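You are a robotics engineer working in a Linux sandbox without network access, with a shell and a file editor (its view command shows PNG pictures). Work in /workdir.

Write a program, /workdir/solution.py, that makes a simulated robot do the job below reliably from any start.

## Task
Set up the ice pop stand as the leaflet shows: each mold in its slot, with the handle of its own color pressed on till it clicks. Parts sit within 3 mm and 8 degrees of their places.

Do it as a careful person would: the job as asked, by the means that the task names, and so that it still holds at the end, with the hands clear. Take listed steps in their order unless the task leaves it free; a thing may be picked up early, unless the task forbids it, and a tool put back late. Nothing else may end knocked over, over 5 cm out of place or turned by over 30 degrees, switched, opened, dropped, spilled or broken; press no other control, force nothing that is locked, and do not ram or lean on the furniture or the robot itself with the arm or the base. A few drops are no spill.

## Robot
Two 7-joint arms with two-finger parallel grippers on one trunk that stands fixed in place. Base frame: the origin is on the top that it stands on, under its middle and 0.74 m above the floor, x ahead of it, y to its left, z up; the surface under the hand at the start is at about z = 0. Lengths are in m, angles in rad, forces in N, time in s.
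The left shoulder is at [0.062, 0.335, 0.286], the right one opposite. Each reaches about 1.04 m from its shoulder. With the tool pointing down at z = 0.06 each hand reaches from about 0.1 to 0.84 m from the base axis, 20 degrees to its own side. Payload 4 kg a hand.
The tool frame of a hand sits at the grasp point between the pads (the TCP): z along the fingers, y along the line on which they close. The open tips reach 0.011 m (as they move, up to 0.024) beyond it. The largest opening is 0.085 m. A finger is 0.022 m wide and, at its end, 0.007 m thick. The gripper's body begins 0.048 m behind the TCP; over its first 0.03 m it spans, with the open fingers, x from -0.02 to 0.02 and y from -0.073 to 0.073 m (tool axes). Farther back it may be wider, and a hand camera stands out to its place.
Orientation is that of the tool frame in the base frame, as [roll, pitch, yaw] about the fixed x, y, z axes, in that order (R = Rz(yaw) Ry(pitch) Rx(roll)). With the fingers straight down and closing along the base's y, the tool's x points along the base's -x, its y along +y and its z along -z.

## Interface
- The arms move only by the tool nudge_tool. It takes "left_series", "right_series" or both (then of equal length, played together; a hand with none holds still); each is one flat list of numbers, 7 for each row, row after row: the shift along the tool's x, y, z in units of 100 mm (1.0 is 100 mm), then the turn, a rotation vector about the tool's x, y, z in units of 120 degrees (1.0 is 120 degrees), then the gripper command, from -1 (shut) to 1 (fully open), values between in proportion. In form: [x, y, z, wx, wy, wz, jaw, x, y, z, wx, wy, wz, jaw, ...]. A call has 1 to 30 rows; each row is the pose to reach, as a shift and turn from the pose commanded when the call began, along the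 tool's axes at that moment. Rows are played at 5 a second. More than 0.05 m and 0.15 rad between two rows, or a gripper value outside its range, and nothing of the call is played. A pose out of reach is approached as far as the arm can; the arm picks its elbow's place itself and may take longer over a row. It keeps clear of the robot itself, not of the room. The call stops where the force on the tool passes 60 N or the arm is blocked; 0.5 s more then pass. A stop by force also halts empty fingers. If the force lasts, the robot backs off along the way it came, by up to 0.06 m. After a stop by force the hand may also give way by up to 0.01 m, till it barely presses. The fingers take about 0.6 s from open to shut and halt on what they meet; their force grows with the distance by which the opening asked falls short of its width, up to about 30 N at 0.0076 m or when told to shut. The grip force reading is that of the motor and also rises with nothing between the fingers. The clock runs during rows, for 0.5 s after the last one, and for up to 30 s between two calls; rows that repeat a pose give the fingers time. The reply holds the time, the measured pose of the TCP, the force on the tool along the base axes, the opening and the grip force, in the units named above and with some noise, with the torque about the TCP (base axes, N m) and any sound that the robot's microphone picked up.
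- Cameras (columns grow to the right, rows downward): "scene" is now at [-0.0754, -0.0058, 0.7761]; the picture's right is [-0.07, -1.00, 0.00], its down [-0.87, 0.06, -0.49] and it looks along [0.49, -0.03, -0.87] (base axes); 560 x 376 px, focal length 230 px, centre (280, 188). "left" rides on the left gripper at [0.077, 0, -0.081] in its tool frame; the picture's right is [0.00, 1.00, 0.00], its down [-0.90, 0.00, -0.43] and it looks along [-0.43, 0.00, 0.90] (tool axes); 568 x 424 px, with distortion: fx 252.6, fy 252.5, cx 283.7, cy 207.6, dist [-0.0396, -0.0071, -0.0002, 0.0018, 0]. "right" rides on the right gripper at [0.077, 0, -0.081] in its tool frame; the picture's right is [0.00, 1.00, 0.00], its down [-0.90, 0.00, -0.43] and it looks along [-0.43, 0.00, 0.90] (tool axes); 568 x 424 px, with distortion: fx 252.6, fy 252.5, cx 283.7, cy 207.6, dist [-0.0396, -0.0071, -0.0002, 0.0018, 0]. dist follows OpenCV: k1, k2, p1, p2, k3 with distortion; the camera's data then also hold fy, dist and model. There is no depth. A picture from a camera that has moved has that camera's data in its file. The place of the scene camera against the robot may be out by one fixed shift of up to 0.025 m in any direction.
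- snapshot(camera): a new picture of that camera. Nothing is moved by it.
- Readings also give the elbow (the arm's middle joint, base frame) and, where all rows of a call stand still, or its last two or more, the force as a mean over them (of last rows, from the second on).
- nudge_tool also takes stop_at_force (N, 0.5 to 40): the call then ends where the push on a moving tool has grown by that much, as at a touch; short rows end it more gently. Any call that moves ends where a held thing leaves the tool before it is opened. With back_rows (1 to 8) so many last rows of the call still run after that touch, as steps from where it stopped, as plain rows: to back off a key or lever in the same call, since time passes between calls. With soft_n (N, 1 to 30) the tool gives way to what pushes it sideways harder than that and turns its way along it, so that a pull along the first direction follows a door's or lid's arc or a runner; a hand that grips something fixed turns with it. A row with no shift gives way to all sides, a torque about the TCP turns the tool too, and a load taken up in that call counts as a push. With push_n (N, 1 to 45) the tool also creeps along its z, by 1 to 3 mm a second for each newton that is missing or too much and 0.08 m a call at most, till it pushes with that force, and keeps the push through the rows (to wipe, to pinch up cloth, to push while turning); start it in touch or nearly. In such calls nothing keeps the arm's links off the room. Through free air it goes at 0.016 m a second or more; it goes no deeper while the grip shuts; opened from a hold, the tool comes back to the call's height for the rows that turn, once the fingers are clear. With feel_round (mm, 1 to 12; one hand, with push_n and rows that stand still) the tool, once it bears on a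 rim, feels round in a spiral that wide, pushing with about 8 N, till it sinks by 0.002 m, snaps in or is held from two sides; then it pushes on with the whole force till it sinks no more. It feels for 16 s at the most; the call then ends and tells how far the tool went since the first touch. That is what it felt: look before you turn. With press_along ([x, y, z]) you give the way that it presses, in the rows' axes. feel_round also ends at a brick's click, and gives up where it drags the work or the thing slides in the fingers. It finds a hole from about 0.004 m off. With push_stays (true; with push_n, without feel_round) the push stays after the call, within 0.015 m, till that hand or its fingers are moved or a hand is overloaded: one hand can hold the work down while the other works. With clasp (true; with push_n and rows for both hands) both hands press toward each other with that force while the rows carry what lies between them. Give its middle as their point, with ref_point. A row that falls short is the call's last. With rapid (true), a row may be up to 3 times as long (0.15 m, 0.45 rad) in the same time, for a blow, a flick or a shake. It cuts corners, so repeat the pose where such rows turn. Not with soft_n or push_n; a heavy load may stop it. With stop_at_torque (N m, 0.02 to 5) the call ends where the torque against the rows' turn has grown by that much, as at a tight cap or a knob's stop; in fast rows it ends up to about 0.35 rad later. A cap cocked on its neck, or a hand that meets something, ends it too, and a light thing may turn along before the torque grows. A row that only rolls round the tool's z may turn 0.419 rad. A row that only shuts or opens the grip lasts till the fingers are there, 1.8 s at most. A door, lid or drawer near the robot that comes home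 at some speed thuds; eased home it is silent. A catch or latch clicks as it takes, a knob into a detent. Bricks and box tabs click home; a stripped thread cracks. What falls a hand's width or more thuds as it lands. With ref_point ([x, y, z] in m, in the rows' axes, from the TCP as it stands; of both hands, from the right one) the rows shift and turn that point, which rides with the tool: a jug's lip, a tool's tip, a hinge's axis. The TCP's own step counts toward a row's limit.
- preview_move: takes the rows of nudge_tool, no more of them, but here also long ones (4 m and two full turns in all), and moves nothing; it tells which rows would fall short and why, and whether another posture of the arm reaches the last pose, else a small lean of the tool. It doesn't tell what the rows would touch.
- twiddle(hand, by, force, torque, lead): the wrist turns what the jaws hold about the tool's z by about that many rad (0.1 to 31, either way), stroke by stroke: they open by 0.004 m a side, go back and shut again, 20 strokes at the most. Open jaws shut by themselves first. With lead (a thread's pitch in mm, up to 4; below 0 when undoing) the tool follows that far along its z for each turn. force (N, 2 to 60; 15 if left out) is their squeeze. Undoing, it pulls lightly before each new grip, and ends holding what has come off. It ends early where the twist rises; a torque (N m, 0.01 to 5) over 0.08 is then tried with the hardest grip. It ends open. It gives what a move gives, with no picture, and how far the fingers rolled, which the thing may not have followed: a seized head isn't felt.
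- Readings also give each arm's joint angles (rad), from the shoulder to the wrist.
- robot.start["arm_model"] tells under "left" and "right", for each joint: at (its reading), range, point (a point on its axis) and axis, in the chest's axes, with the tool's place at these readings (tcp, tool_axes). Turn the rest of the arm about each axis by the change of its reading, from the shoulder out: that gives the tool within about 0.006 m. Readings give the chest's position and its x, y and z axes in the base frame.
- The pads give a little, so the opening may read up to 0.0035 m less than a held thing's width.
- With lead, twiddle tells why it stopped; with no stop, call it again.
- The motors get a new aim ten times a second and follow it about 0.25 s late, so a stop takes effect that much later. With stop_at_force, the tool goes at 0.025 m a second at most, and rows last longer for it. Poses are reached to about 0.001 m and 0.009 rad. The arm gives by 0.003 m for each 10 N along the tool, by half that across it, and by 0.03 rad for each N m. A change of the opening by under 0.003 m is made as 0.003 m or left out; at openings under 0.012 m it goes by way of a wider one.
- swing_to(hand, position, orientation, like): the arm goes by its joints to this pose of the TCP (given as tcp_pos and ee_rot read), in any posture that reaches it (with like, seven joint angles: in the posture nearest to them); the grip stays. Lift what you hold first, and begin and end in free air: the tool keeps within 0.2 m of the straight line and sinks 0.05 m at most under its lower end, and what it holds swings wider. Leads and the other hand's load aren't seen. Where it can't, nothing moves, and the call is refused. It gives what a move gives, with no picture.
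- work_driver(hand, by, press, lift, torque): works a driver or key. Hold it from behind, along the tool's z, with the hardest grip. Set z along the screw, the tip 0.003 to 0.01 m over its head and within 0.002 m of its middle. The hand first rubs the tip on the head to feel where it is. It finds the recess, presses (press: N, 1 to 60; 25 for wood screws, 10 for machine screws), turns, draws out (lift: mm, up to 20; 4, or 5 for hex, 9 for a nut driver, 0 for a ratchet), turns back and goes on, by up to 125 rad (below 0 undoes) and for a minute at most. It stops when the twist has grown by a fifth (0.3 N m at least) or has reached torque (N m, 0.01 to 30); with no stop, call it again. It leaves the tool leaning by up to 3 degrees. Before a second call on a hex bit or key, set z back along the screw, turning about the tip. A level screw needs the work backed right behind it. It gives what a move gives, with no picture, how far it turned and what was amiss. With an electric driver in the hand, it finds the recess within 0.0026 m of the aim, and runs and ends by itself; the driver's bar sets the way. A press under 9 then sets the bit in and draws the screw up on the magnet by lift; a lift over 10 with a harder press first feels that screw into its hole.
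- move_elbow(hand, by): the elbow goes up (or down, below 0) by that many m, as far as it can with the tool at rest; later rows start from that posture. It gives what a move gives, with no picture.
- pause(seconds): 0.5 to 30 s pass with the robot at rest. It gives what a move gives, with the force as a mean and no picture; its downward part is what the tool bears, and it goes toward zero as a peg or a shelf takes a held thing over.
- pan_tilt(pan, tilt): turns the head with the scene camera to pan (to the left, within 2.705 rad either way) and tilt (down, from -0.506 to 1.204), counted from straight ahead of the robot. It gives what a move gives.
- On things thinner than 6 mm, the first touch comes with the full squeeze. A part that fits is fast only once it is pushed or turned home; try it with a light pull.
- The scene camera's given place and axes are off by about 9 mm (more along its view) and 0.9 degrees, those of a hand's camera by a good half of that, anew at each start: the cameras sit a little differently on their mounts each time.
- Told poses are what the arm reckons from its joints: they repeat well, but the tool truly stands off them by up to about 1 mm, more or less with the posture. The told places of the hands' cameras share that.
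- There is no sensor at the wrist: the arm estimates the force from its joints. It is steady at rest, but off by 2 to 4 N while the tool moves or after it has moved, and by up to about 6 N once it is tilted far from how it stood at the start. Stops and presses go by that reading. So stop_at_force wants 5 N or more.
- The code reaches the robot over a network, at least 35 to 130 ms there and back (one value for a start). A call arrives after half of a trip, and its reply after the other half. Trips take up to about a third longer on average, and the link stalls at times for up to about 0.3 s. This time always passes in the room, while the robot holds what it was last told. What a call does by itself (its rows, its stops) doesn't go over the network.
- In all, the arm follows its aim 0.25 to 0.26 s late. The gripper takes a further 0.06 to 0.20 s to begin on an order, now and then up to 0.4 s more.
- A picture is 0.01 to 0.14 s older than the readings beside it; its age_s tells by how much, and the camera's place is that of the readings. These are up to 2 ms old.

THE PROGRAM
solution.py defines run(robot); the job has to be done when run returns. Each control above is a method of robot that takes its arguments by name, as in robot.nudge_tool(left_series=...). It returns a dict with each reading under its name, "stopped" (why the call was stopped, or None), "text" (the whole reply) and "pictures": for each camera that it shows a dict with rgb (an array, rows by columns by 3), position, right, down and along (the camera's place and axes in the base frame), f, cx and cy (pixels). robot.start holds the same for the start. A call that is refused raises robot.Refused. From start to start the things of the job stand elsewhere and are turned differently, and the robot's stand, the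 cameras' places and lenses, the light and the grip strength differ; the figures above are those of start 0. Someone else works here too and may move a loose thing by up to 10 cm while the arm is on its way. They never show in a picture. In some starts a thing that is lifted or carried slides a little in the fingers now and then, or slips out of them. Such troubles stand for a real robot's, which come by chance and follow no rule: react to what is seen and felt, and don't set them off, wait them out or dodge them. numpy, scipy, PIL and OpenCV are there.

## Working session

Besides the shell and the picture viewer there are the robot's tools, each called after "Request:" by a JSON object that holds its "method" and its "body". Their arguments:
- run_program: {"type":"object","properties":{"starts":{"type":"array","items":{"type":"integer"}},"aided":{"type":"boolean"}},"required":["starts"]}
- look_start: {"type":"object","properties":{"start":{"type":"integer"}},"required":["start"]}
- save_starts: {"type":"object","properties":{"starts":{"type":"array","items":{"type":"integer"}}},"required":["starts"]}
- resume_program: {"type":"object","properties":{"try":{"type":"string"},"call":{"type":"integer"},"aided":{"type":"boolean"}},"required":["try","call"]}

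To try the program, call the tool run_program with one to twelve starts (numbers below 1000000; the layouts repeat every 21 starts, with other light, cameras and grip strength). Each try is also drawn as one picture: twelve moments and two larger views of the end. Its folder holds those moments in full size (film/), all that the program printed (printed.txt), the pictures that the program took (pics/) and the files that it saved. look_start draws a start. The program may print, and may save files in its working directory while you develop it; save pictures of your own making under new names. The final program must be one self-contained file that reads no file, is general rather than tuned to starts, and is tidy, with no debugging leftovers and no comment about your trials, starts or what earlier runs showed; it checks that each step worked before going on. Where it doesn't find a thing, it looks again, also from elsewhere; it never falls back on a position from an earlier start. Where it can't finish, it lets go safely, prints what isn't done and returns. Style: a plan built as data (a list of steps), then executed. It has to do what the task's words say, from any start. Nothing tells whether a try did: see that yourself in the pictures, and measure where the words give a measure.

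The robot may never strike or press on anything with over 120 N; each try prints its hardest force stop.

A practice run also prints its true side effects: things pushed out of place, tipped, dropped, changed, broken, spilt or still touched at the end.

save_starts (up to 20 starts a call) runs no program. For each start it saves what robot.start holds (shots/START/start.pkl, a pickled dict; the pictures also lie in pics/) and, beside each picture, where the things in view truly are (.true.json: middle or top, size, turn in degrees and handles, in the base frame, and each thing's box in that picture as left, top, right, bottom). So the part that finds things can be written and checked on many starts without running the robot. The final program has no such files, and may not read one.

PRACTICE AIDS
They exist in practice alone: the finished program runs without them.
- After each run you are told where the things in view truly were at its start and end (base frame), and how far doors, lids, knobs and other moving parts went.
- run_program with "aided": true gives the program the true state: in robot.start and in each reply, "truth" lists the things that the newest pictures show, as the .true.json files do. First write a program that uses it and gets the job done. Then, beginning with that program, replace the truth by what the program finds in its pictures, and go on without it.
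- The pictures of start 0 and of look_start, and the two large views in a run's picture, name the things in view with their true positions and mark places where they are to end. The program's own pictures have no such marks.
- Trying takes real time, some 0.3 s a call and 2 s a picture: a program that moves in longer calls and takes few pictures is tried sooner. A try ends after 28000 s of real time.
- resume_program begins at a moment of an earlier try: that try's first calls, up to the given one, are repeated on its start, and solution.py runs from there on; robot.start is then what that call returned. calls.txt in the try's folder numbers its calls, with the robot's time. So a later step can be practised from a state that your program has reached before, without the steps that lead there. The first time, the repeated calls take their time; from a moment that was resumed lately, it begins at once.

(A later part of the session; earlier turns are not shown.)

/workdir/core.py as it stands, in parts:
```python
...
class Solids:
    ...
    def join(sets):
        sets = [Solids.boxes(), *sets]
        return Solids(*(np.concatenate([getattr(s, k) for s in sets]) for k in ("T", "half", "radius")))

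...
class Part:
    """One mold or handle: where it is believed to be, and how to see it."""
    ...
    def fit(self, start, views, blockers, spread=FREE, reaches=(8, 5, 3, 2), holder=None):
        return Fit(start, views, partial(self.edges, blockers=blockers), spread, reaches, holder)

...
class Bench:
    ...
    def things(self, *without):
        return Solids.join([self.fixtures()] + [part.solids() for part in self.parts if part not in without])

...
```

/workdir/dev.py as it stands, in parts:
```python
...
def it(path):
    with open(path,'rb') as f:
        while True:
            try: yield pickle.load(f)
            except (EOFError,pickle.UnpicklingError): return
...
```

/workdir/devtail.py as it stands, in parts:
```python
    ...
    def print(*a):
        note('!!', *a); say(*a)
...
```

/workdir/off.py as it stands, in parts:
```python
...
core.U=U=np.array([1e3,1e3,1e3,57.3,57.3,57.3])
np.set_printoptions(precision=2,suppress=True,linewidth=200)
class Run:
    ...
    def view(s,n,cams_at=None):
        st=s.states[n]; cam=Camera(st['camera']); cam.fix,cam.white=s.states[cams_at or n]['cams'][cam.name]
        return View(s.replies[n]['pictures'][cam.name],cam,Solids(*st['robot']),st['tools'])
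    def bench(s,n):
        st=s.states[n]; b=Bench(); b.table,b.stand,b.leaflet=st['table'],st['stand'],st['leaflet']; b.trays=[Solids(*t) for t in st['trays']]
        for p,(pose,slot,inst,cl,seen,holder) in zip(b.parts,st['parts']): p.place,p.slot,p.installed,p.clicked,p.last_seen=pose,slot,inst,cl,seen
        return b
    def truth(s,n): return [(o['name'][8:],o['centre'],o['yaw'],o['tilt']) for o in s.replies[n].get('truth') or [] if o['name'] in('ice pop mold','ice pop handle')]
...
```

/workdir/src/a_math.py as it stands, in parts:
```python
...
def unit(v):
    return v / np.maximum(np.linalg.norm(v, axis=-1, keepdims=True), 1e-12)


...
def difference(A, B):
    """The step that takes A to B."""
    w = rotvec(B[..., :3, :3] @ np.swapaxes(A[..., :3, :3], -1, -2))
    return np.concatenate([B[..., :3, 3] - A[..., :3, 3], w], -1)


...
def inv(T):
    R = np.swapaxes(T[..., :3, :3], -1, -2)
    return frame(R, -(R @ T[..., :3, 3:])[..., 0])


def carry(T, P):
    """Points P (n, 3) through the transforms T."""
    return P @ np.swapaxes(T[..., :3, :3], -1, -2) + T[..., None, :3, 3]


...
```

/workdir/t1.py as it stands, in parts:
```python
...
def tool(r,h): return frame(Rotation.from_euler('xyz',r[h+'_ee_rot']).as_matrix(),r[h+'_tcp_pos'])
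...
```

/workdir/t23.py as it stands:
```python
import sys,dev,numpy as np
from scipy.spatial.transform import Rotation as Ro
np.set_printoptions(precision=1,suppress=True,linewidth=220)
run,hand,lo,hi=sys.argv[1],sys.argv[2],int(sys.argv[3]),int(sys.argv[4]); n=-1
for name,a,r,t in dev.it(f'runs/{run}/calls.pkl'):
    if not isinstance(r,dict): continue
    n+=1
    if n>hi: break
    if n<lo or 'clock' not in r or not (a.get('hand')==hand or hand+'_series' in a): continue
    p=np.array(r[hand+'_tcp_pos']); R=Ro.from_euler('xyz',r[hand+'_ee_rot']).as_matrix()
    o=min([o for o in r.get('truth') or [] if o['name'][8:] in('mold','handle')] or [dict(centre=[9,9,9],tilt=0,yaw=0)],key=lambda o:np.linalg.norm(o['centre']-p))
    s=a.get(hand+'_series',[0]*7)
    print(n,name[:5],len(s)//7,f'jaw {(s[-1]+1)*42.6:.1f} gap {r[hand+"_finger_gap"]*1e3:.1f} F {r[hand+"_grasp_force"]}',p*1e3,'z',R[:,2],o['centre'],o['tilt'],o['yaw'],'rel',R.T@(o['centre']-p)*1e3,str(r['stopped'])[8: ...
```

```bash
cd /workdir && python t24.py $(ls runs | grep '^015')
```

```text
015_start0 49 left asked 24.40 gap 25.6->25.6 F 30.2->2.7 z 88 moved [ 0.4 -0.9 -0.1] dt 1.9 shut for 0.0 
015_start0 76 right asked 24.40 gap 25.6->25.6 F 29.2->3.3 z 81 moved [-0.  -0.  -0.1] dt 1.7 shut for 0.0 
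015_start0 99 left asked 24.40 gap 25.6->25.6 F 30.1->2.0 z 90 moved [ 0.   0.  -0.1] dt 1.7 shut for 0.0 
015_start0 123 left asked 24.40 gap 25.6->25.6 F 29.6->2.8 z 88 moved [-0.1  0.  -0.1] dt 1.8 shut for 0.0 
015_start0 150 right asked 24.40 gap 25.6->25.6 F 29.9->3.0 z 83 moved [-0.1 -0.2 -0. ] dt 1.7 shut for 0.0 
015_start0 165 right asked 24.40 gap 25.6->24.4 F 26.3->0.0 z 232 moved [-74.4 -66.2 119.6] dt 1.7 shut for 6.3 
015_start10 58 left asked 24.40 gap 25.6->25.6 F 32.6->3.1 z 88 moved [ 0.1  0.8 -0.1] dt 1.6 shut for 0.0 
015_start10 85 right asked 24.40 gap 25.6->25.6 F 32.7->2.8 z 85 moved [ 0.   0.1 -0. ] dt 1.6 shut for 0.0 
015_start10 108 right asked 24.40 gap 25.6->25.6 F 33.4->2.9 z 89 moved [-0.1  0.  -0. ] dt 1.6 shut for 0.0 
015_start10 132 left asked 24.40 gap 25.6->25.6 F 32.8->3.1 z 90 moved [ 0.1 -0.1  0. ] dt 1.7 shut for 0.0 
015_start10 158 right asked 24.40 gap 25.6->25.6 F 32.9->3.1 z 84 moved [ 0.1  0.1 -0.1] dt 1.7 shut for 0.0 
015_start10 181 right asked 24.40 gap 25.6->25.6 F 32.9->2.8 z 83 moved [-0.   0.  -0.1] dt 1.6 shut for 0.0 
015_start11 65 left asked 44.40 gap 45.6->45.6 F 45.1->4.0 z 87 moved [ 0.  -0.  -0.1] dt 1.7 shut for 0.0 
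015_start11 88 left asked 24.30 gap 25.5->25.5 F 44.8->4.8 z 89 moved [-0.1 -0.   0. ] dt 1.7 shut for 0.0 
015_start11 112 left asked 24.30 gap 25.5->25.5 F 44.3->4.5 z 89 moved [ 0.   0.2 -0.1] dt 1.7 shut for 0.0 
015_start11 135 left asked 24.30 gap 25.5->25.5 F 45.4->4.3 z 89 moved [ 0.   0.1 -0. ] dt 1.7 shut for 0.0 
015_start11 159 right asked 24.30 gap 25.5->25.5 F 45.0->4.4 z 85 moved [-0.1 -0.  -0. ] dt 1.7 shut for 0.0 
015_start11 182 left asked 24.30 gap 25.5->25.5 F 44.7->4.4 z 86 moved [ 0.1 -0.1 -0. ] dt 1.7 shut for 0.0 
015_start12 58 left asked 24.30 gap 25.5->25.5 F 42.0->4.3 z 90 moved [ 0.1 -0.1 -0.1] dt 1.6 shut for 0.0 
015_start12 86 right asked 24.30 gap 25.5->25.5 F 41.8->4.1 z 86 moved [ 0.5 -0.9 -0.1] dt 1.7 shut for 0.0 
015_start12 109 left asked 24.30 gap 25.5->25.5 F 41.5->3.5 z 90 moved [ 0.  -0.2 -0.1] dt 1.7 shut for 0.0 
015_start12 133 left asked 24.30 gap 25.5->25.5 F 41.5->3.9 z 89 moved [ 0.   0.1 -0. ] dt 1.7 shut for 0.0 
015_start12 159 right asked 24.30 gap 25.5->25.5 F 42.4->4.0 z 86 moved [ 0.3  0.5 -0.1] dt 1.7 shut for 0.0 
015_start12 183 right asked 24.30 gap 25.5->25.5 F 41.8->4.0 z 88 moved [-0.1 -0.  -0.1] dt 1.7 shut for 0.0 
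015_start13 49 left asked 24.80 gap 26.0->25.7 F 24.5->2.4 z 90 moved [ 0.1  0.  -0.1] dt 1.7 shut for 0.0 
015_start13 76 right asked 24.50 gap 25.7->25.7 F 24.7->2.4 z 84 moved [ 0.3  0.  -0.1] dt 1.7 shut for 0.0 
015_start13 99 left asked 24.50 gap 25.7->25.7 F 25.0->1.7 z 88 moved [0. 0. 0.] dt 1.7 shut for 0.0 
015_start13 123 left asked 24.50 gap 25.7->25.7 F 25.0->1.5 z 90 moved [-0.9  0.  -0.1] dt 1.7 shut for 0.0 
015_start13 149 right asked 24.50 gap 25.7->25.7 F 24.6->2.4 z 85 moved [-0.1 -0.  -0.1] dt 1.6 shut for 0.0 
015_start13 173 right asked 24.50 gap 25.7->25.7 F 24.9->2.2 z 84 moved [ 0.2  0.1 -0.1] dt 1.6 shut for 0.0 
015_start2 68 left asked 24.30 gap 25.5->25.5 F 32.9->3.3 z 89 moved [ 0.1 -0.1 -0.1] dt 1.7 shut for 0.0 
015_start2 96 right asked 24.30 gap 25.5->25.5 F 32.6->2.7 z 85 moved [ 0.1  0.  -0.2] dt 1.7 shut for 0.0 
015_start2 119 left asked 24.30 gap 25.5->25.5 F 33.0->3.7 z 90 moved [0. 0. 0.] dt 1.7 shut for 0.0 
015_start2 143 left asked 24.30 gap 25.5->25.5 F 32.6->2.9 z 89 moved [0. 0. 0.] dt 1.7 shut for 0.0 
015_start2 169 right asked 24.30 gap 25.5->25.5 F 33.0->2.9 z 86 moved [-0.1 -0.  -0.2] dt 1.6 shut for 0.0 
015_start2 195 right asked 24.30 gap 25.5->25.5 F 32.8->3.4 z 90 moved [ 0.  -0.2 -0.1] dt 1.6 shut for 0.0 
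015_start3 49 left asked 24.30 gap 25.5->25.5 F 32.7->3.1 z 91 moved [ 0.   0.  -0.1] dt 1.7 shut for 0.0 
015_start3 75 left asked 24.30 gap 25.5->25.5 F 32.3->31.8 z 80 moved [ 0.6  0.2 -0.4] dt 1.6 shut for 0.0 
015_start3 78 left asked 24.30 gap 25.5->25.5 F 29.2->3.3 z 87 moved [3.4 0.  5. ] dt 1.6 shut for 0.0 
015_start3 92 left asked 24.30 gap 25.5->24.4 F 31.5->0.2 z 207 moved [71.8  0.6 51.9] dt 1.7 shut for 4.0 
015_start3 119 left asked 24.30 gap 25.5->25.5 F 33.2->3.5 z 114 moved [ 0.1 -0.1 -0. ] dt 1.6 shut for 0.0 
015_start3 144 left asked 24.30 gap 25.5->25.5 F 33.4->3.4 z 89 moved [-0.   0.1  0. ] dt 1.7 shut for 0.0 
015_start3 167 left asked 24.30 gap 25.5->25.5 F 33.0->2.9 z 88 moved [ 0.  -1.  -0.1] dt 1.7 shut for 0.0 
015_start3 192 right asked 24.30 gap 25.5->25.5 F 32.8->3.4 z 84 moved [ 0.8 -0.1 -0.3] dt 1.7 shut for 0.0 
015_start3 216 left asked 24.30 gap 25.5->25.5 F 32.8->3.5 z 88 moved [-0.1 -0.  -0.1] dt 1.6 shut for 0.0 
015_start5 55 right asked 24.30 gap 25.5->25.5 F 32.4->3.1 z 88 moved [ 0.1  0.  -0.1] dt 1.7 shut for 0.0 
015_start5 79 left asked 24.30 gap 25.5->25.5 F 32.3->3.0 z 82 moved [-0.1 -0.1  0.1] dt 1.7 shut for 0.0 
015_start5 95 left asked 24.30 gap 25.5->24.1 F 29.6->0.1 z 211 moved [69.4 -1.3 67.1] dt 1.7 shut for 4.8 
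015_start6 51 left asked 24.30 gap 25.5->25.5 F 42.1->4.4 z 89 moved [ 0.   0.  -0.1] dt 1.6 shut for 0.0 
015_start6 79 right asked 24.30 gap 25.5->25.5 F 42.2->3.4 z 86 moved [-0.   0.  -0.1] dt 1.7 shut for 0.0 
015_start6 102 left asked 24.80 gap 26.0->25.5 F 41.6->1.1 z 89 moved [ 0.  -0.1 -0.1] dt 1.7 shut for 0.0 
015_start6 105 left asked 24.30 gap 25.5->23.9 F 36.0->0.1 z 134 moved [ 1.9 -1.8 45. ] dt 1.6 shut for 0.0 
015_start6 126 left asked 24.30 gap 25.5->25.5 F 42.1->4.0 z 90 moved [-0.  -0.3 -0.2] dt 1.7 shut for 0.0 
015_start6 150 left asked 24.30 gap 25.5->25.5 F 41.7->4.0 z 88 moved [0. 0. 0.] dt 1.6 shut for 0.0 
015_start6 173 left asked 24.30 gap 25.5->25.5 F 42.0->3.7 z 85 moved [0. 0. 0.] dt 1.7 shut for 0.0 
015_start6 201 right asked 24.30 gap 25.5->25.5 F 42.0->4.3 z 85 moved [-0.1 -0.1 -0.1] dt 1.6 shut for 0.0 
015_start7 55 left asked 24.40 gap 25.6->25.6 F 43.4->4.1 z 89 moved [ 0.  0. -0.] dt 1.7 shut for 0.0 
015_start7 81 right asked 24.40 gap 25.6->25.6 F 43.0->4.0 z 82 moved [-0.2 -0.  -0. ] dt 1.7 shut for 0.0 
015_start7 106 left asked 24.40 gap 25.6->25.6 F 42.9->4.2 z 90 moved [ 0.1 -0.1  0. ] dt 1.7 shut for 0.0 
015_start7 131 left asked 24.40 gap 25.6->25.6 F 43.0->3.8 z 89 moved [-0.  -0.1  0. ] dt 1.7 shut for 0.0 
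015_start7 157 right asked 24.40 gap 25.6->25.6 F 42.9->3.5 z 90 moved [ 0.   0.  -0.1] dt 1.7 shut for 0.0 
015_start7 181 right asked 24.40 gap 25.6->25.6 F 42.5->4.2 z 90 moved [-0.4 -0.3 -0.9] dt 1.7 shut for 0.0 
015_start8 59 left asked 24.50 gap 25.7->25.7 F 44.2->1.5 z 90 moved [ 0.   0.  -0.1] dt 1.7 shut for 0.0 
015_start8 103 right asked 24.50 gap 25.7->25.7 F 43.6->1.4 z 81 moved [ 0.2  0.1 -0.2] dt 1.7 shut for 0.0 
015_start8 128 left asked 24.50 gap 25.7->25.7 F 44.2->1.0 z 90 moved [0.  0.2 0. ] dt 1.7 shut for 0.0 
015_start8 152 left asked 24.50 gap 25.7->25.7 F 43.9->1.4 z 89 moved [-0.5  0.9  0.1] dt 1.7 shut for 0.0 
015_start8 177 right asked 44.40 gap 45.6->45.6 F 43.6->3.8 z 83 moved [0. 0. 0.] dt 1.8 shut for 0.0 
015_start8 200 right asked 44.40 gap 45.6->45.6 F 43.4->3.8 z 82 moved [1.  0.9 0.9] dt 1.6 shut for 0.0 
015_start9 50 left asked 24.30 gap 25.5->25.5 F 31.1->2.3 z 90 moved [ 0.3 -0.2 -0.1] dt 1.6 shut for 0.0 
015_start9 88 left asked 24.30 gap 25.5->25.5 F 30.6->29.7 z 86 moved [ 0.9 -0.5 -0. ] dt 1.6 shut for 0.0 
015_start9 91 left asked 24.30 gap 25.5->25.5 F 30.4->30.3 z 93 moved [0. 0. 5.] dt 1.7 shut for 0.0 
015_start9 113 left asked 24.30 gap 25.5->25.5 F 30.6->2.7 z 89 moved [ 0.  -0.3 -0.4] dt 1.6 shut for 0.0 
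015_start9 136 left asked 24.30 gap 25.5->25.5 F 30.9->2.6 z 90 moved [ 0.  -0.  -0.2] dt 1.7 shut for 0.0 
015_start9 162 right asked 24.30 gap 25.5->25.5 F 31.1->2.7 z 84 moved [ 0.1  0.  -0.2] dt 1.6 shut for 0.0 
015_start9 186 right asked 24.30 gap 25.5->25.5 F 31.1->2.8 z 85 moved [-0.1 -0.3 -0.4] dt 1.7 shut for 0.0 
```

```bash
cd /workdir && python t23.py 015_start8 right 196 218; python t23.py 015_start8 left 462 500; python - <<'E'
import dev
for n,(name,a,r,t) in enumerate(dev.it('runs/015_start8/calls.pkl')):
    if n==212:
        for o in r['truth'][:4]: print(o)
        break
E
```

```text
197 nudge 1 jaw 56.0 gap 57.1 F 0.0 [135.1 219.6 121.9] z [-0.1  0.1 -1. ] [0.13, 0.227, 0.041] 0 -133.0 rel [ 8.2 -1.2 81. ]  
198 nudge 9 jaw 56.0 gap 57.1 F 0.0 [128.9 225.3  81.2] z [-0.1  0.1 -1. ] [0.13, 0.227, 0.041] 0 -133.0 rel [ 8.  -1.7 39.4]  
199 nudge 3 jaw 0.0 gap 45.6 F 43.4 [129.3 225.3  81.7] z [-0.1  0.2 -1. ] [0.129, 0.227, 0.042] 1 -134.0 rel [ 7.1 -0.5 39.1]  
200 nudge 3 jaw 44.4 gap 45.6 F 3.8 [129.3 225.5  81.8] z [-0.1  0.2 -1. ] [0.129, 0.226, 0.041] 0 -133.0 rel [ 8.2  0.3 40. ]  
201 nudge 6 jaw 44.4 gap 45.6 F 4.1 [129.8 225.4 126.9] z [-0.1  0.2 -1. ] [0.129, 0.226, 0.086] 1 -133.0 rel [ 7.7  0.7 40.2]  
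202 nudge 5 jaw 44.4 gap 45.6 F 3.8 [129.1 225.5 211.1] z [-0.1  0.2 -1. ] [0.129, 0.226, 0.171] 1 -133.0 rel [ 8.1  0.2 39.3]  
204 swing 1 jaw 42.6 gap 45.6 F 4.0 [203.  204.2 226.6] z [ 0.   0.2 -1. ] [0.211, 0.213, 0.188] 19 -79.0 rel [ 7.5  1.1 39.7]  
205 swing 1 jaw 42.6 gap 45.6 F 4.0 [275.1  86.2 227.3] z [-0.  -0.2 -1. ] [0.28, 0.077, 0.188] 16 -97.0 rel [ 7.   0.8 40. ]  
206 swing 1 jaw 42.6 gap 45.6 F 4.5 [284.2  61.2 210.9] z [-0.2 -0.  -1. ] [0.284, 0.06, 0.17] 2 -90.0 rel [ 7.7  0.7 40.2]  
208 nudge 1 jaw 44.4 gap 45.6 F 4.5 [284.   61.2 210.6] z [-0.2 -0.  -1. ] [0.283, 0.06, 0.17] 1 -89.0 rel [ 7.1  1.2 40. ]  
209 nudge 15 jaw 44.4 gap 45.6 F 4.0 [284.2  60.6 137.9] z [-0.2 -0.  -1. ] [0.283, 0.06, 0.097] 1 -89.0 rel [ 7.   0.6 40.3]  
210 nudge 3 jaw 0.0 gap 45.6 F 40.2 [284.3  60.7 137.6] z [-0.2  0.  -1. ] [0.283, 0.06, 0.097] 1 -89.0 rel [ 6.8  0.8 40. ]  
212 nudge 1 jaw 0.0 gap 45.6 F 39.8 [287.1  60.  137.8] z [-0.3  0.  -1. ] [0.283, 0.059, 0.097] 4 -91.0 rel [ 7.   1.6 40.4]  
213 nudge 11 jaw 0.0 gap 45.6 F 40.3 [288.1  59.   94. ] z [-0.3  0.  -1. ] [0.284, 0.059, 0.054] 4 -91.0 rel [ 7.2  0.6 39.5] in row 11 (right hand): the force on the tool changed by as much as was asked; the 
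214 nudge 3 jaw 57.6 gap 57.6 F 0.1 [288.1  58.9  94. ] z [-0.3  0.  -1. ] [0.285, 0.059, 0.053] 8 -90.0 rel [ 8.4  0.8 40.2]  
215 nudge 6 jaw 57.6 gap 57.1 F 0.1 [288.2  58.9 210.4] z [-0.3  0.  -1. ] [0.285, 0.059, 0.053] 8 -90.0 rel [ 40.7   3.4 152. ]  
217 nudge 3 jaw 22.0 gap 22.3 F 0.0 [288.2  59.1 210.2] z [-0.3  0.  -1. ] [0.285, 0.059, 0.053] 8 -90.0 rel [ 40.7   3.6 151.8]  
218 swing 1 jaw 42.6 gap 22.3 F 0.1 [ 412.5 -245.5  181.8] z [-0.1  0.1 -1. ] [0.327, -0.21, 0.023] 108 42.0 rel [ 12.4  69.3 169.8]  
462 nudge 1 jaw 25.6 gap 25.7 F 0.1 [320.8 251.9 205.7] z [-0.8 -0.5 -0.4] [0.258, 0.213, 0.173] 65 150.0 rel [ 0.1 -0.7 80.8]  
463 nudge 9 jaw 25.6 gap 25.7 F 0.0 [288.4 232.7 189.2] z [-0.8 -0.5 -0.4] [0.258, 0.213, 0.173] 65 150.0 rel [-0.5 -1.1 39.7]  
464 nudge 3 jaw 0.0 gap 10.1 F 43.5 [288.8 232.8 189.5] z [-0.8 -0.5 -0.4] [0.258, 0.214, 0.173] 65 150.0 rel [-0.1  0.2 39.7]  
470 swing 1 jaw 42.6 gap 10.1 F 43.9 [318.3 217.2 219.9] z [-0.6 -0.5 -0.7] [0.297, 0.198, 0.192] 46 157.0 rel [-0.9  0.3 40. ]  
471 swing 1 jaw 42.6 gap 10.1 F 44.2 [316.3  29.9 235.1] z [-0.1 -0.4 -0.9] [0.313, 0.012, 0.2] 28 115.0 rel [-0.3 -0.2 39.5]  
472 swing 1 jaw 42.6 gap 10.1 F 43.5 [318.9  49.5 235. ] z [ 0.2 -0.3 -0.9] [0.326, 0.038, 0.198] 21 94.0 rel [-0.5  0.1 39.4]  
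473 swing 1 jaw 42.6 gap 10.1 F 43.8 [283.5  59.5 220.6] z [-0.  0. -1.] [0.283, 0.059, 0.181] 1 89.0 rel [-0.6 -0.2 39.6]  
475 nudge 1 jaw 0.0 gap 10.1 F 43.9 [283.9  60.  221.1] z [-0. -0. -1.] [0.284, 0.058, 0.181] 4 90.0 rel [-0.2  0.4 40.1]  
476 nudge 7 jaw 0.0 gap 10.1 F 44.1 [283.6  59.7 190.4] z [-0. -0. -1.] [0.283, 0.058, 0.151] 3 89.0 rel [-0.4 -0.2 39.4]  
478 nudge 1 jaw 0.0 gap 10.1 F 44.1 [284.6  58.1 190.3] z [-0. -0. -1.] [0.283, 0.056, 0.15] 4 90.0 rel [-0.8 -0.3 40.4]  
479 nudge 10 jaw 0.0 gap 10.1 F 43.7 [284.7  59.2 185.6] z [-0. -0. -1.] [0.283, 0.057, 0.146] 4 90.0 rel [-1.  -0.4 39.7] in row 3 (left hand): the force on the tool changed by as much as was asked; the c 
480 nudge 2 jaw 0.0 gap 10.1 F 44.0 [284.   59.8 221.1] z [-0. -0. -1.] [0.284, 0.058, 0.181] 4 90.0 rel [-0.1  0.3 40.1]  
481 nudge 1 jaw 0.0 gap 10.1 F 43.8 [283.3  59.4 221.4] z [-0.  0. -1.] [0.283, 0.059, 0.182] 1 89.0 rel [-0.6 -0.1 39.4]  
489 swing 1 jaw 42.6 gap 10.1 F 44.1 [283.2  57.5 221.1] z [-0.  0. -1.] [0.283, 0.058, 0.181] 0 90.0 rel [-0.4 -0.1 40.1]  
491 nudge 1 jaw 0.0 gap 10.1 F 44.0 [283.1  58.4 220.9] z [-0.  0. -1.] [0.283, 0.058, 0.181] 1 90.0 rel [-0.7 -0.1 39.9]  
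492 nudge 7 jaw 0.0 gap 10.1 F 43.7 [283.7  58.3 191. ] z [-0.  0. -1.] [0.284, 0.058, 0.151] 1 90.0 rel [-0.7  0.3 40. ]  
494 nudge 1 jaw 0.0 gap 10.1 F 43.4 [284.6  59.4 191.4] z [-0. -0. -1.] [0.284, 0.058, 0.151] 3 90.0 rel [-0.1  0.  40.4]  
495 nudge 10 jaw 0.0 gap 10.1 F 43.8 [283.9  59.4 142. ] z [-0. -0. -1.] [0.284, 0.057, 0.102] 4 89.0 rel [-0.8  0.5 40.1]  
497 nudge 1 jaw 0.0 gap 10.1 F 44.0 [282.9  57.  142. ] z [ 0.  0. -1.] [0.283, 0.057, 0.102] 1 90.0 rel [-0.5 -0.1 40. ]  
498 nudge 5 jaw 0.0 gap 10.1 F 43.8 [283.   57.9 137.3] z [ 0.  0. -1.] [0.283, 0.058, 0.097] 1 90.0 rel [-0.5 -0.1 40.3] in row 3 (left hand): the force on the tool changed by as much as was asked; the c 
499 nudge 5 jaw 0.0 gap 10.1 F 43.3 [282.9  57.2 220.6] z [ 0.  0. -1.] [0.283, 0.057, 0.181] 1 90.0 rel [-0.7 -0.  39.6]  
500 nudge 1 jaw 0.0 gap 10.1 F 43.5 [282.7  57.3 221.1] z [-0.  0. -1.] [0.283, 0.057, 0.181] 1 90.0 rel [-0.8  0.5 40.1]  
{'name': 'ice pop mold', 'centre': [0.346, 0.059, 0.049], 'size': [0.046, 0.026, 0.082], 'yaw': -90.0, 'tilt': 0, 'foot_top_z': [0.008, 0.09]}
{'name': 'ice pop mold', 'centre': [0.345, -0.013, 0.049], 'size': [0.046, 0.026, 0.082], 'yaw': 90.0, 'tilt': 0, 'foot_top_z': [0.008, 0.09]}
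{'name': 'ice pop mold', 'centre': [0.345, -0.084, 0.049], 'size': [0.046, 0.026, 0.082], 'yaw': -90.0, 'tilt': 0, 'foot_top_z': [0.008, 0.09]}
{'name': 'ice pop mold', 'centre': [0.283, 0.059, 0.097], 'size': [0.046, 0.026, 0.082], 'yaw': -91.0, 'tilt': 4, 'foot_top_z': [0.055, 0.139]}
```

```bash
cd /workdir && cat > t25.py <<'E'
"""Grasp-derived hold against the truth, and what the hand's own camera makes of it."""
import sys
from off import *
class FakeArm:
    def __init__(s,name,pose,hold,gap): s.name,s.pose,s.hold,s.gap=name,pose,hold,gap
def across(kind,eye,A,B):
    ends=np.outer([-1,1],Z)*np.abs(kind.cloud[:,2]).max()
    a,b=carry(A,ends),carry(B,ends); r=unit(a-eye); d=b-a
    return np.linalg.norm(d-r*(d*r).sum(1,keepdims=True),axis=1)*1000
for run in sys.argv[1:]:
    R=Run(run); anchor={}; ref={}; truth=None; out={}
    for n in sorted(R.states):
        st=R.states[n]; b=R.bench(n) if st['stand'] is not None else None
        if b is None: continue
        for p,(pose,slot,inst,cl,seen,holder) in zip(b.parts,st['parts']):
            if holder is None: anchor.pop((p.name,'left'),None); anchor.pop((p.name,'right'),None); continue
            key=(p.name,holder); tool=st['tools'][holder]
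            if key not in anchor: anchor[key]=inv(tool)@pose; ref.pop(key,None); out[key+(n,)]=rows=[]; anchor[key+('rows',)]=rows
            if st['camera']!=holder: continue
            v=R.view(n); H=anchor[key]; T=tool@H
            m=n
            while not R.replies[m].get('truth'): m-=1
            o=min(R.truth(m),key=lambda o:np.linalg.norm(o[1]-T[:3,3]))
            while holder+'_finger_gap' not in R.replies[m]: m-=1
            p.holder=FakeArm(holder,tool,H,R.replies[m][holder+'_finger_gap'])
            f=p.fit(H,[v],b.things(p),Part.HELD,holder=p.holder); eye=(inv(tool)@v.pose)[:3,3]
            ref.setdefault(key,f.pose)
            tilt=lambda T:np.degrees(np.arccos(T[2,2]))
            anchor[key+('rows',)].append(f"   {n} err {tool[:3,:3].T@(T[:3,3]-o[1])*1e3} tilt {tilt(T):.1f}/{o[3]} | fit s={f.support:.2f} n={f.sought[0]} err {tool[:3,:3].T@((tool@f.pose)[:3,3]-o[1])*1e3} tilt {tilt(tool@f.pose):.1f} d {difference(H,f.pose)[3:]*57.3} across {across(p.kind,eye,H,f.pose)} ref {across(p.kind,eye,ref[key],f.pose)}")
    for k,rows in out.items():
        print(run,k); print('\n'.join(rows[:5]))
E
sed -i 's/precision=2/precision=1/' off.py; python t25.py 015_start0 015_start6 | cut -c1-190
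```

```text
015_start0 ('yellow mold', 'left', 52)
   52 err [ 0.9  0.1 -1.3] tilt 1.6/1 | fit s=0.80 n=85 err [ 0.4 -0.6 -1.5] tilt 1.2 d [-0.1 -2.3  1. ] across [2.1 1. ] ref [0. 0.]
   55 err [ 1.6  0.2 -1.4] tilt 2.4/1 | fit s=0.81 n=84 err [ 1.4 -0.8 -1.9] tilt 2.0 d [ 0.3 -0.4  0.7] across [1.3 0.8] ref [1.5 1. ]
   59 err [ 1.4  0.3 -0.9] tilt 0.6/1 | fit s=0.80 n=83 err [ 0.4 -0.8 -0.9] tilt 1.2 d [ 0.3 -1.7  0.8] across [2.4 0.8] ref [0.6 0.6]
015_start0 ('orange mold', 'right', 79)
   79 err [2.  1.3 2.4] tilt 1.2/1 | fit s=0.79 n=81 err [-0.3  0.8  1.9] tilt 1.4 d [ 0.9  0.8 -0.4] across [2.1 2.4] ref [0. 0.]
   81 err [2.8 0.6 2.8] tilt 1.4/0 | fit s=0.89 n=83 err [ 1.   0.6 -0.9] tilt 0.5 d [0.6 0.6 0.9] across [2.8 4.2] ref [1.3 1.8]
   85 err [2.3 0.6 2.2] tilt 0.8/1 | fit s=0.86 n=82 err [ 0.2  0.5 -1.3] tilt 0.5 d [0.6 0.9 0.6] across [2.8 4.4] ref [1.2 2. ]
015_start0 ('red mold', 'left', 102)
   102 err [ 1.7  0.7 -1.9] tilt 1.8/0 | fit s=0.87 n=83 err [ 1.2  1.  -2.1] tilt 0.3 d [ 0.1 -2.   1.1] across [1.9 0.6] ref [0. 0.]
   105 err [ 0.8  0.9 -1.8] tilt 2.2/0 | fit s=0.82 n=84 err [ 1.2  1.2 -2. ] tilt 0.9 d [ 0.2 -1.3  1.2] across [0.6 0.8] ref [1.3 0.3]
   109 err [ 1.3  0.3 -1.7] tilt 1.7/0 | fit s=0.85 n=84 err [ 1.   0.7 -1.7] tilt 0.3 d [-0.1 -1.6  1.2] across [1.4 0.7] ref [0.6 0.2]
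015_start0 ('purple mold', 'left', 126)
   126 err [ 0.2  0.1 -1.5] tilt 0.4/1 | fit s=0.84 n=85 err [ 0.7  0.4 -1.7] tilt 0.6 d [ 0.8 -0.4 -0.5] across [0.2 1. ] ref [0. 0.]
   128 err [ 0.1  0.4 -1.7] tilt 0.8/0 | fit s=0.78 n=79 err [ 1.   0.6 -1.6] tilt 0.7 d [ 1.4 -0.3 -0.1] across [1.  1.4] ref [0.8 0.4]
   132 err [ 0.4  0.9 -0.9] tilt 1.5/1 | fit s=0.70 n=86 err [ 1.   1.1 -0.9] tilt 0.3 d [ 1.1 -0.5  0.5] across [0.6 1.2] ref [0.4 0.4]
015_start0 ('blue mold', 'right', 153)
   153 err [-1.  -0.3 -0.4] tilt 1.2/1 | fit s=0.35 n=91 err [1.9 1.  2.2] tilt 5.0 d [ 1.5  5.8 -3.3] across [7.7 2. ] ref [0. 0.]
   156 err [-1.1 -0.3 -1. ] tilt 14.5/16 | fit s=0.88 n=73 err [-0.5 -0.3 -1.5] tilt 16.1 d [-0.   1.6  0.6] across [1.2 0.9] ref [6.5 2.2]
   160 err [-1.3 -0.5 -0.4] tilt 19.4/20 | fit s=0.88 n=74 err [-0.6 -0.6 -1.5] tilt 20.7 d [0.2 1.3 0.3] across [1.1 0.9] ref [6.7 2.3]
015_start6 ('yellow mold', 'left', 54)
   54 err [ 1.7 -0.3 -2.4] tilt 0.9/0 | fit s=0.89 n=82 err [ 1.3 -0.3 -0.9] tilt 1.0 d [-0.3 -1.2  0.5] across [0.5 1.4] ref [0. 0.]
   57 err [ 2.2 -0.2 -2.9] tilt 1.3/1 | fit s=0.76 n=83 err [ 1.6 -1.2 -1.3] tilt 1.7 d [0.5 0.2 0.4] across [1.3 0.9] ref [1.7 0.9]
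   61 err [ 2.2  0.1 -2.9] tilt 0.6/1 | fit s=0.67 n=82 err [ 1.7 -0.6 -1.5] tilt 0.5 d [0.6 0.8 0.2] across [1.3 0.3] ref [1.8 1.2]
015_start6 ('orange mold', 'right', 82)
   82 err [ 0.8  0.5 -3.1] tilt 0.6/1 | fit s=0.88 n=83 err [ 0.7  1.7 -2. ] tilt 0.3 d [ 0.5  0.2 -0.3] across [1.  1.7] ref [0. 0.]
   84 err [ 0.9 -0.1 -3. ] tilt 0.3/1 | fit s=0.87 n=83 err [ 0.1  0.3 -1.4] tilt 0.9 d [ 1.2  0.  -0.4] across [0.4 1.5] ref [1.4 0.3]
   88 err [ 0.9  0.6 -2.4] tilt 1.3/1 | fit s=0.85 n=81 err [-0.5  0.7 -0.7] tilt 0.4 d [ 1.2  0.3 -0. ] across [0.8 1.1] ref [1.8 0.9]
015_start6 ('red mold', 'left', 129)
   129 err [ 1.1  0.4 -1.3] tilt 0.4/0 | fit s=0.86 n=83 err [ 1.7  0.1 -1.3] tilt 0.6 d [-0.9 -0.1  0.5] across [0.6 1. ] ref [0. 0.]
   132 err [ 1.7  0.3 -1.3] tilt 0.7/0 | fit s=0.86 n=82 err [ 2.2 -0.3 -1.3] tilt 0.1 d [-0.6 -0.1  0.5] across [0.5 1.1] ref [0.5 0.1]
   136 err [ 1.3 -0.1 -1.6] tilt 0.7/0 | fit s=0.85 n=82 err [ 1.4 -0.8 -1.4] tilt 0.4 d [-0.6  0.3 -0.3] across [0.5 1.1] ref [0.6 0.4]
015_start6 ('purple mold', 'left', 153)
   153 err [ 2.6 -1.1 -0.9] tilt 1.9/0 | fit s=0.86 n=80 err [ 1.5 -0.7 -1.3] tilt 0.4 d [-0.2 -1.7  0.5] across [2.3 0.3] ref [0. 0.]
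   155 err [ 2.  -0.7 -0.7] tilt 1.7/0 | fit s=0.81 n=80 err [ 1.6 -0.1 -1.3] tilt 0.1 d [-0.2 -1.6  0.5] across [1.8 0.6] ref [0.7 0.5]
   159 err [ 2.5 -0.7 -0.5] tilt 1.8/0 | fit s=0.81 n=83 err [ 2.8 -0.8 -1.4] tilt 1.1 d [ 0.3 -0.7 -0.3] across [0.6 0.2] ref [1.8 0.3]
015_start6 ('blue mold', 'left', 176)
   176 err [ 0.4  0.7 -1.6] tilt 0.2/0 | fit s=0.90 n=90 err [ 1.3  0.8 -1.7] tilt 1.3 d [-0.  -1.1  0.5] across [0.2 1.1] ref [0. 0.]
   180 err [-0.2  0.6 -1.8] tilt 1.2/1 | fit s=0.88 n=91 err [-0.5 -0.1 -1.9] tilt 1.6 d [0.3 0.4 0.5] across [0.8 0.7] ref [1.  1.7]
   184 err [ 0.1  0.2 -1.6] tilt 0.4/0 | fit s=0.90 n=90 err [-0.4 -0.5 -1.1] tilt 0.9 d [ 0.5 -0.3 -0.2] across [1.2 0.4] ref [1.4 1.1]
015_start6 ('green mold', 'right', 204)
   204 err [-0.7 -0.1 -1.1] tilt 0.4/0 | fit s=0.86 n=81 err [-0.4  0.4 -1.2] tilt 0.6 d [0.3 0.  0.8] across [0.5 0.8] ref [0. 0.]
   206 err [-0.3 -0.2 -1.4] tilt 0.6/0 | fit s=0.81 n=83 err [ 1.1  0.5 -1.8] tilt 0.3 d [0.2 0.6 0.3] across [1.7 1. ] ref [1.3 0.4]
   210 err [ 0.3 -0.1 -0.3] tilt 0.7/1 | fit s=0.75 n=83 err [ 2.3  0.4 -1.5] tilt 0.5 d [0.6 1.1 0.5] across [2.  0.8] ref [1.8 0.1]
015_start6 ('yellow handle', 'right', 226)
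   226 err [-0.5 -0.4 -0.8] tilt 93.9/93 | fit s=0.61 n=18 err [-1.2  0.4  0.2] tilt 93.4 d [ 0.2 -0.4  0.4] across [1.2 0.4] ref [0. 0.]
   231 err [-0.5 -0.3 -1.2] tilt 75.0/75 | fit s=0.59 n=17 err [-1.8  0.7  0.7] tilt 74.6 d [-0.2 -0.3 -0.3] across [0.8 1.5] ref [0.4 1.1]
   234 err [-0.6 -0.3 -1.1] tilt 75.0/75 | fit s=0.59 n=17 err [-1.9  0.7  0.7] tilt 74.3 d [-0.3 -0.6 -0.4] across [0.8 1.5] ref [0.5 1.1]
015_start6 ('yellow handle', 'left', 241)
   242 err [ 0.4 -0.1 -0.6] tilt 74.6/75 | fit s=0.76 n=65 err [-0.7 -0.2  0.7] tilt 74.7 d [ 0.1 -0.  -0.2] across [0.6 0.2] ref [0. 0.]
   247 err [ 0.8 -0.3 -0.8] tilt 0.5/1 | fit s=0.83 n=50 err [-0.2 -0.8 -0.5] tilt 3.0 d [0.4 2.9 0. ] across [1.8 2.2] ref [2.2 2.4]
   250 err [0.8 0.  0.1] tilt 3.0/2 | fit s=0.82 n=47 err [ 0.4 -0.3  0.3] tilt 1.4 d [0.  4.  0.7] across [2.9 2.6] ref [3.4 2.7]
   253 err [ 1.2 -0.4 -0.8] tilt 4.2/4 | fit s=0.79 n=42 err [-0.  -0.5  0.1] tilt 0.1 d [0.5 4.1 0.2] across [2.5 2.6] ref [3.  2.9]
015_start6 ('orange handle', 'right', 272)
   272 err [-2.   0.5 -0.6] tilt 108.0/108 | fit s=0.85 n=147 err [-0.8  0.7 -0.7] tilt 107.7 d [ 0.4 -0.3 -0. ] across [1.3 0.5] ref [0. 0.]
   279 err [-1.9  0.  -0.4] tilt 67.3/67 | fit s=0.90 n=146 err [-0.3 -0.2 -0.4] tilt 67.1 d [ 0.2 -0.4  0.2] across [1.8 0.9] ref [0.6 0.6]
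   282 err [-2.   0.1 -0.4] tilt 67.3/67 | fit s=0.92 n=147 err [-0.3 -0.2 -0.4] tilt 67.0 d [ 0.2 -0.5  0.2] across [1.8 0.9] ref [0.7 0.7]
015_start6 ('orange handle', 'left', 289)
   290 err [-0.1 -0.3 -0.2] tilt 67.0/67 | fit s=0.80 n=65 err [ 0.8 -0.1 -1.1] tilt 67.2 d [ 0.6 -0.7 -0.1] across [0.3 0.8] ref [0. 0.]
   296 err [-0.5 -0.3 -0.6] tilt 0.7/0 | fit s=0.80 n=49 err [-0.3 -0.1 -1.5] tilt 1.3 d [ 0.5  0.7 -0. ] across [0.5 1.1] ref [0.4 1.3]
   299 err [-0.3 -0.5 -0.2] tilt 0.6/1 | fit s=0.80 n=49 err [-0.2 -0.4 -1. ] tilt 0.3 d [0.5 0.8 0.4] across [0.6 1.1] ref [0.5 1.4]
   302 err [-0.3 -0.1 -0.4] tilt 1.1/1 | fit s=0.81 n=43 err [ 0.3  0.3 -0.4] tilt 4.2 d [0.2 3.6 0.1] across [3.5 1.8] ref [3.5 2.1]
   315 err [-1.1 -0.3  5.3] tilt 0.8/1 | fit s=0.75 n=47 err [-0.7  0.  -1.4] tilt 0.2 d [ 0.4 -0.6  0.3] across [2.7 4.3] ref [2.7 4.6]
015_start6 ('red handle', 'left', 341)
   341 err [-0.4  0.6 -0.3] tilt 74.6/75 | fit s=0.79 n=38 err [-1.6  0.9  0.8] tilt 74.7 d [-0.1 -0.2  0.1] across [0.5 0.3] ref [0. 0.]
   345 err [-0.8  0.6 -0.5] tilt 0.2/1 | fit s=0.80 n=39 err [-1.1  1.  -0.3] tilt 0.2 d [ 0.2 -0.   0.2] across [0.3 0.7] ref [0.3 0.4]
   348 err [-0.5 -0.2 -0.4] tilt 0.7/0 | fit s=0.76 n=39 err [-0.6  0.3  0.4] tilt 3.7 d [ 0.2  3.  -0.2] across [3.1 2.2] ref [3.5 2.1]
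   351 err [-0.6 -0.3 -0.6] tilt 2.1/3 | fit s=0.80 n=40 err [-0.9  0.4  0.2] tilt 2.4 d [ 0.1 -0.3  0.2] across [0.5 1. ] ref [0.4 0.8]
015_start6 ('purple handle', 'left', 369)
   369 err [-0.4 -0.8  0.6] tilt 107.6/108 | fit s=0.92 n=155 err [-0.5  0.2  0.2] tilt 107.1 d [ 0.1 -0.5  0.1] across [1.1 1.2] ref [0. 0.]
   376 err [-0.2 -0.7 -0.1] tilt 42.2/42 | fit s=0.91 n=153 err [-0.7 -0.3  0.5] tilt 41.4 d [-0.1 -0.8  0.1] across [0.4 0.6] ref [0.8 0.7]
   379 err [-0.2 -0.6 -0.2] tilt 42.2/42 | fit s=0.91 n=154 err [-0.7 -0.3  0.6] tilt 41.3 d [ 0.1 -0.9  0.1] across [0.4 0.6] ref [0.8 0.8]
015_start6 ('purple handle', 'right', 386)
   387 err [ 0.6  0.7 -1.8] tilt 40.7/41 | fit s=0.84 n=57 err [-0.1  1.2 -0.9] tilt 40.9 d [ 0.  -1.7  0.8] across [1.7 1.4] ref [0. 0.]
   391 err [ 0.3  0.7 -1.7] tilt 0.6/1 | fit s=0.81 n=47 err [ 0.2  0.5 -1.1] tilt 1.4 d [0.3 0.7 0. ] across [0.9 0.1] ref [2.5 1.5]
   394 err [-0.3  0.  -1.3] tilt 1.2/1 | fit s=0.82 n=45 err [-0.4 -0.  -0.2] tilt 0.8 d [-0.1  0.6  0.2] across [0.7 0.3] ref [2.4 1.2]
   397 err [ 0.1 -0.  -1.1] tilt 0.5/0 | fit s=0.80 n=39 err [0.7 0.1 1.8] tilt 3.7 d [0.4 3.9 0.4] across [4.8 0.7] ref [6.4 1.3]
015_start6 ('blue handle', 'right', 415)
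   415 err [-0.1  0.  -0.8] tilt 108.3/106 | fit s=0.78 n=35 err [-1.5  0.4  1.2] tilt 105.7 d [-0.  -2.6  0.3] across [1.5 1.5] ref [0. 0.]
   420 err [-0.4 -0.3 -0.2] tilt 75.5/74 | fit s=0.79 n=37 err [-0.3 -0.6 -0.6] tilt 74.2 d [-0.2 -2.  -0.2] across [1.2 1.8] ref [1.2 0.4]
   423 err [-0.4 -0.3 -0.2] tilt 75.5/74 | fit s=0.79 n=37 err [-0.3 -0.7 -0.7] tilt 74.2 d [-0.1 -1.9 -0.2] across [1.2 1.9] ref [1.2 0.5]
015_start6 ('blue handle', 'left', 430)
   431 err [ 0.6  0.  -0.2] tilt 73.3/74 | fit s=0.71 n=58 err [ 0.5 -0.4  0.1] tilt 73.6 d [-0.   0.3 -0.3] across [0.5 0.4] ref [0. 0.]
   436 err [ 0.  -0.8 -0. ] tilt 0.4/1 | fit s=0.83 n=50 err [-0.7 -0.6  0.8] tilt 3.8 d [ 0.1  4.2 -0.1] across [3.  2.4] ref [2.7 2.4]
   439 err [ 0.7  0.1 -0.9] tilt 4.5/4 | fit s=0.82 n=46 err [0.1 0.1 0.2] tilt 1.3 d [-0.3  4.7 -0.1] across [3.5 2.5] ref [3.3 2.4]
   442 err [ 0.8 -0.3 -0.4] tilt 5.3/4 | fit s=0.81 n=42 err [ 0.3 -0.1  1.3] tilt 0.4 d [-0.4  5.6  0. ] across [4.6 2.4] ref [4.4 2.4]
   456 err [-1.1 -0.2  1.7] tilt 0.4/3 | fit s=0.83 n=49 err [-0.5 -0.2  0.4] tilt 5.4 d [ 0.1  5.8 -0.2] across [4.7 3.8] ref [4.4 3.8]
015_start6 ('green handle', 'right', 484)
   484 err [-0.6 -0.5 -0. ] tilt 108.0/107 | fit s=0.61 n=31 err [-0.6 -0.2  0.1] tilt 107.8 d [ 0.1 -0.2  1.1] across [1.2 0.6] ref [0. 0.]
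   490 err [-0.9  0.  -0.6] tilt 75.2/75 | fit s=0.72 n=26 err [-0.6  0.1 -0.6] tilt 74.9 d [-0.1 -0.7  0.3] across [0.8 0.4] ref [1.1 0.6]
   493 err [-0.9  0.1 -0.7] tilt 75.1/75 | fit s=0.71 n=25 err [-0.4  0.1 -0.8] tilt 74.9 d [-0.1 -0.5  0.3] across [0.7 0.2] ref [1.  0.5]
015_start6 ('green handle', 'left', 500)
   501 err [ 0.8 -0.7 -0.4] tilt 74.2/75 | fit s=0.75 n=66 err [-0.6 -0.6  1. ] tilt 75.2 d [ 0.3  1.1 -0.3] across [0.2 0.7] ref [0. 0.]
   506 err [ 0.9 -0.  -0.4] tilt 1.1/1 | fit s=0.83 n=50 err [ 0.1 -0.2  0.7] tilt 2.6 d [0.1 3.7 0.1] across [2.6 2. ] ref [2.4 1.4]
   509 err [ 1.1 -0.5 -0.8] tilt 3.6/3 | fit s=0.83 n=49 err [ 0.4 -0.5 -0.2] tilt 0.5 d [0.1 4.1 0.1] across [2.8 2.5] ref [2.7 1.9]
   512 err [ 0.8 -0.8 -1. ] tilt 4.6/4 | fit s=0.80 n=41 err [ 0.2 -0.5  0.9] tilt 0.7 d [0.2 5.2 0.1] across [4.3 2.1] ref [4.2 1.4]
```

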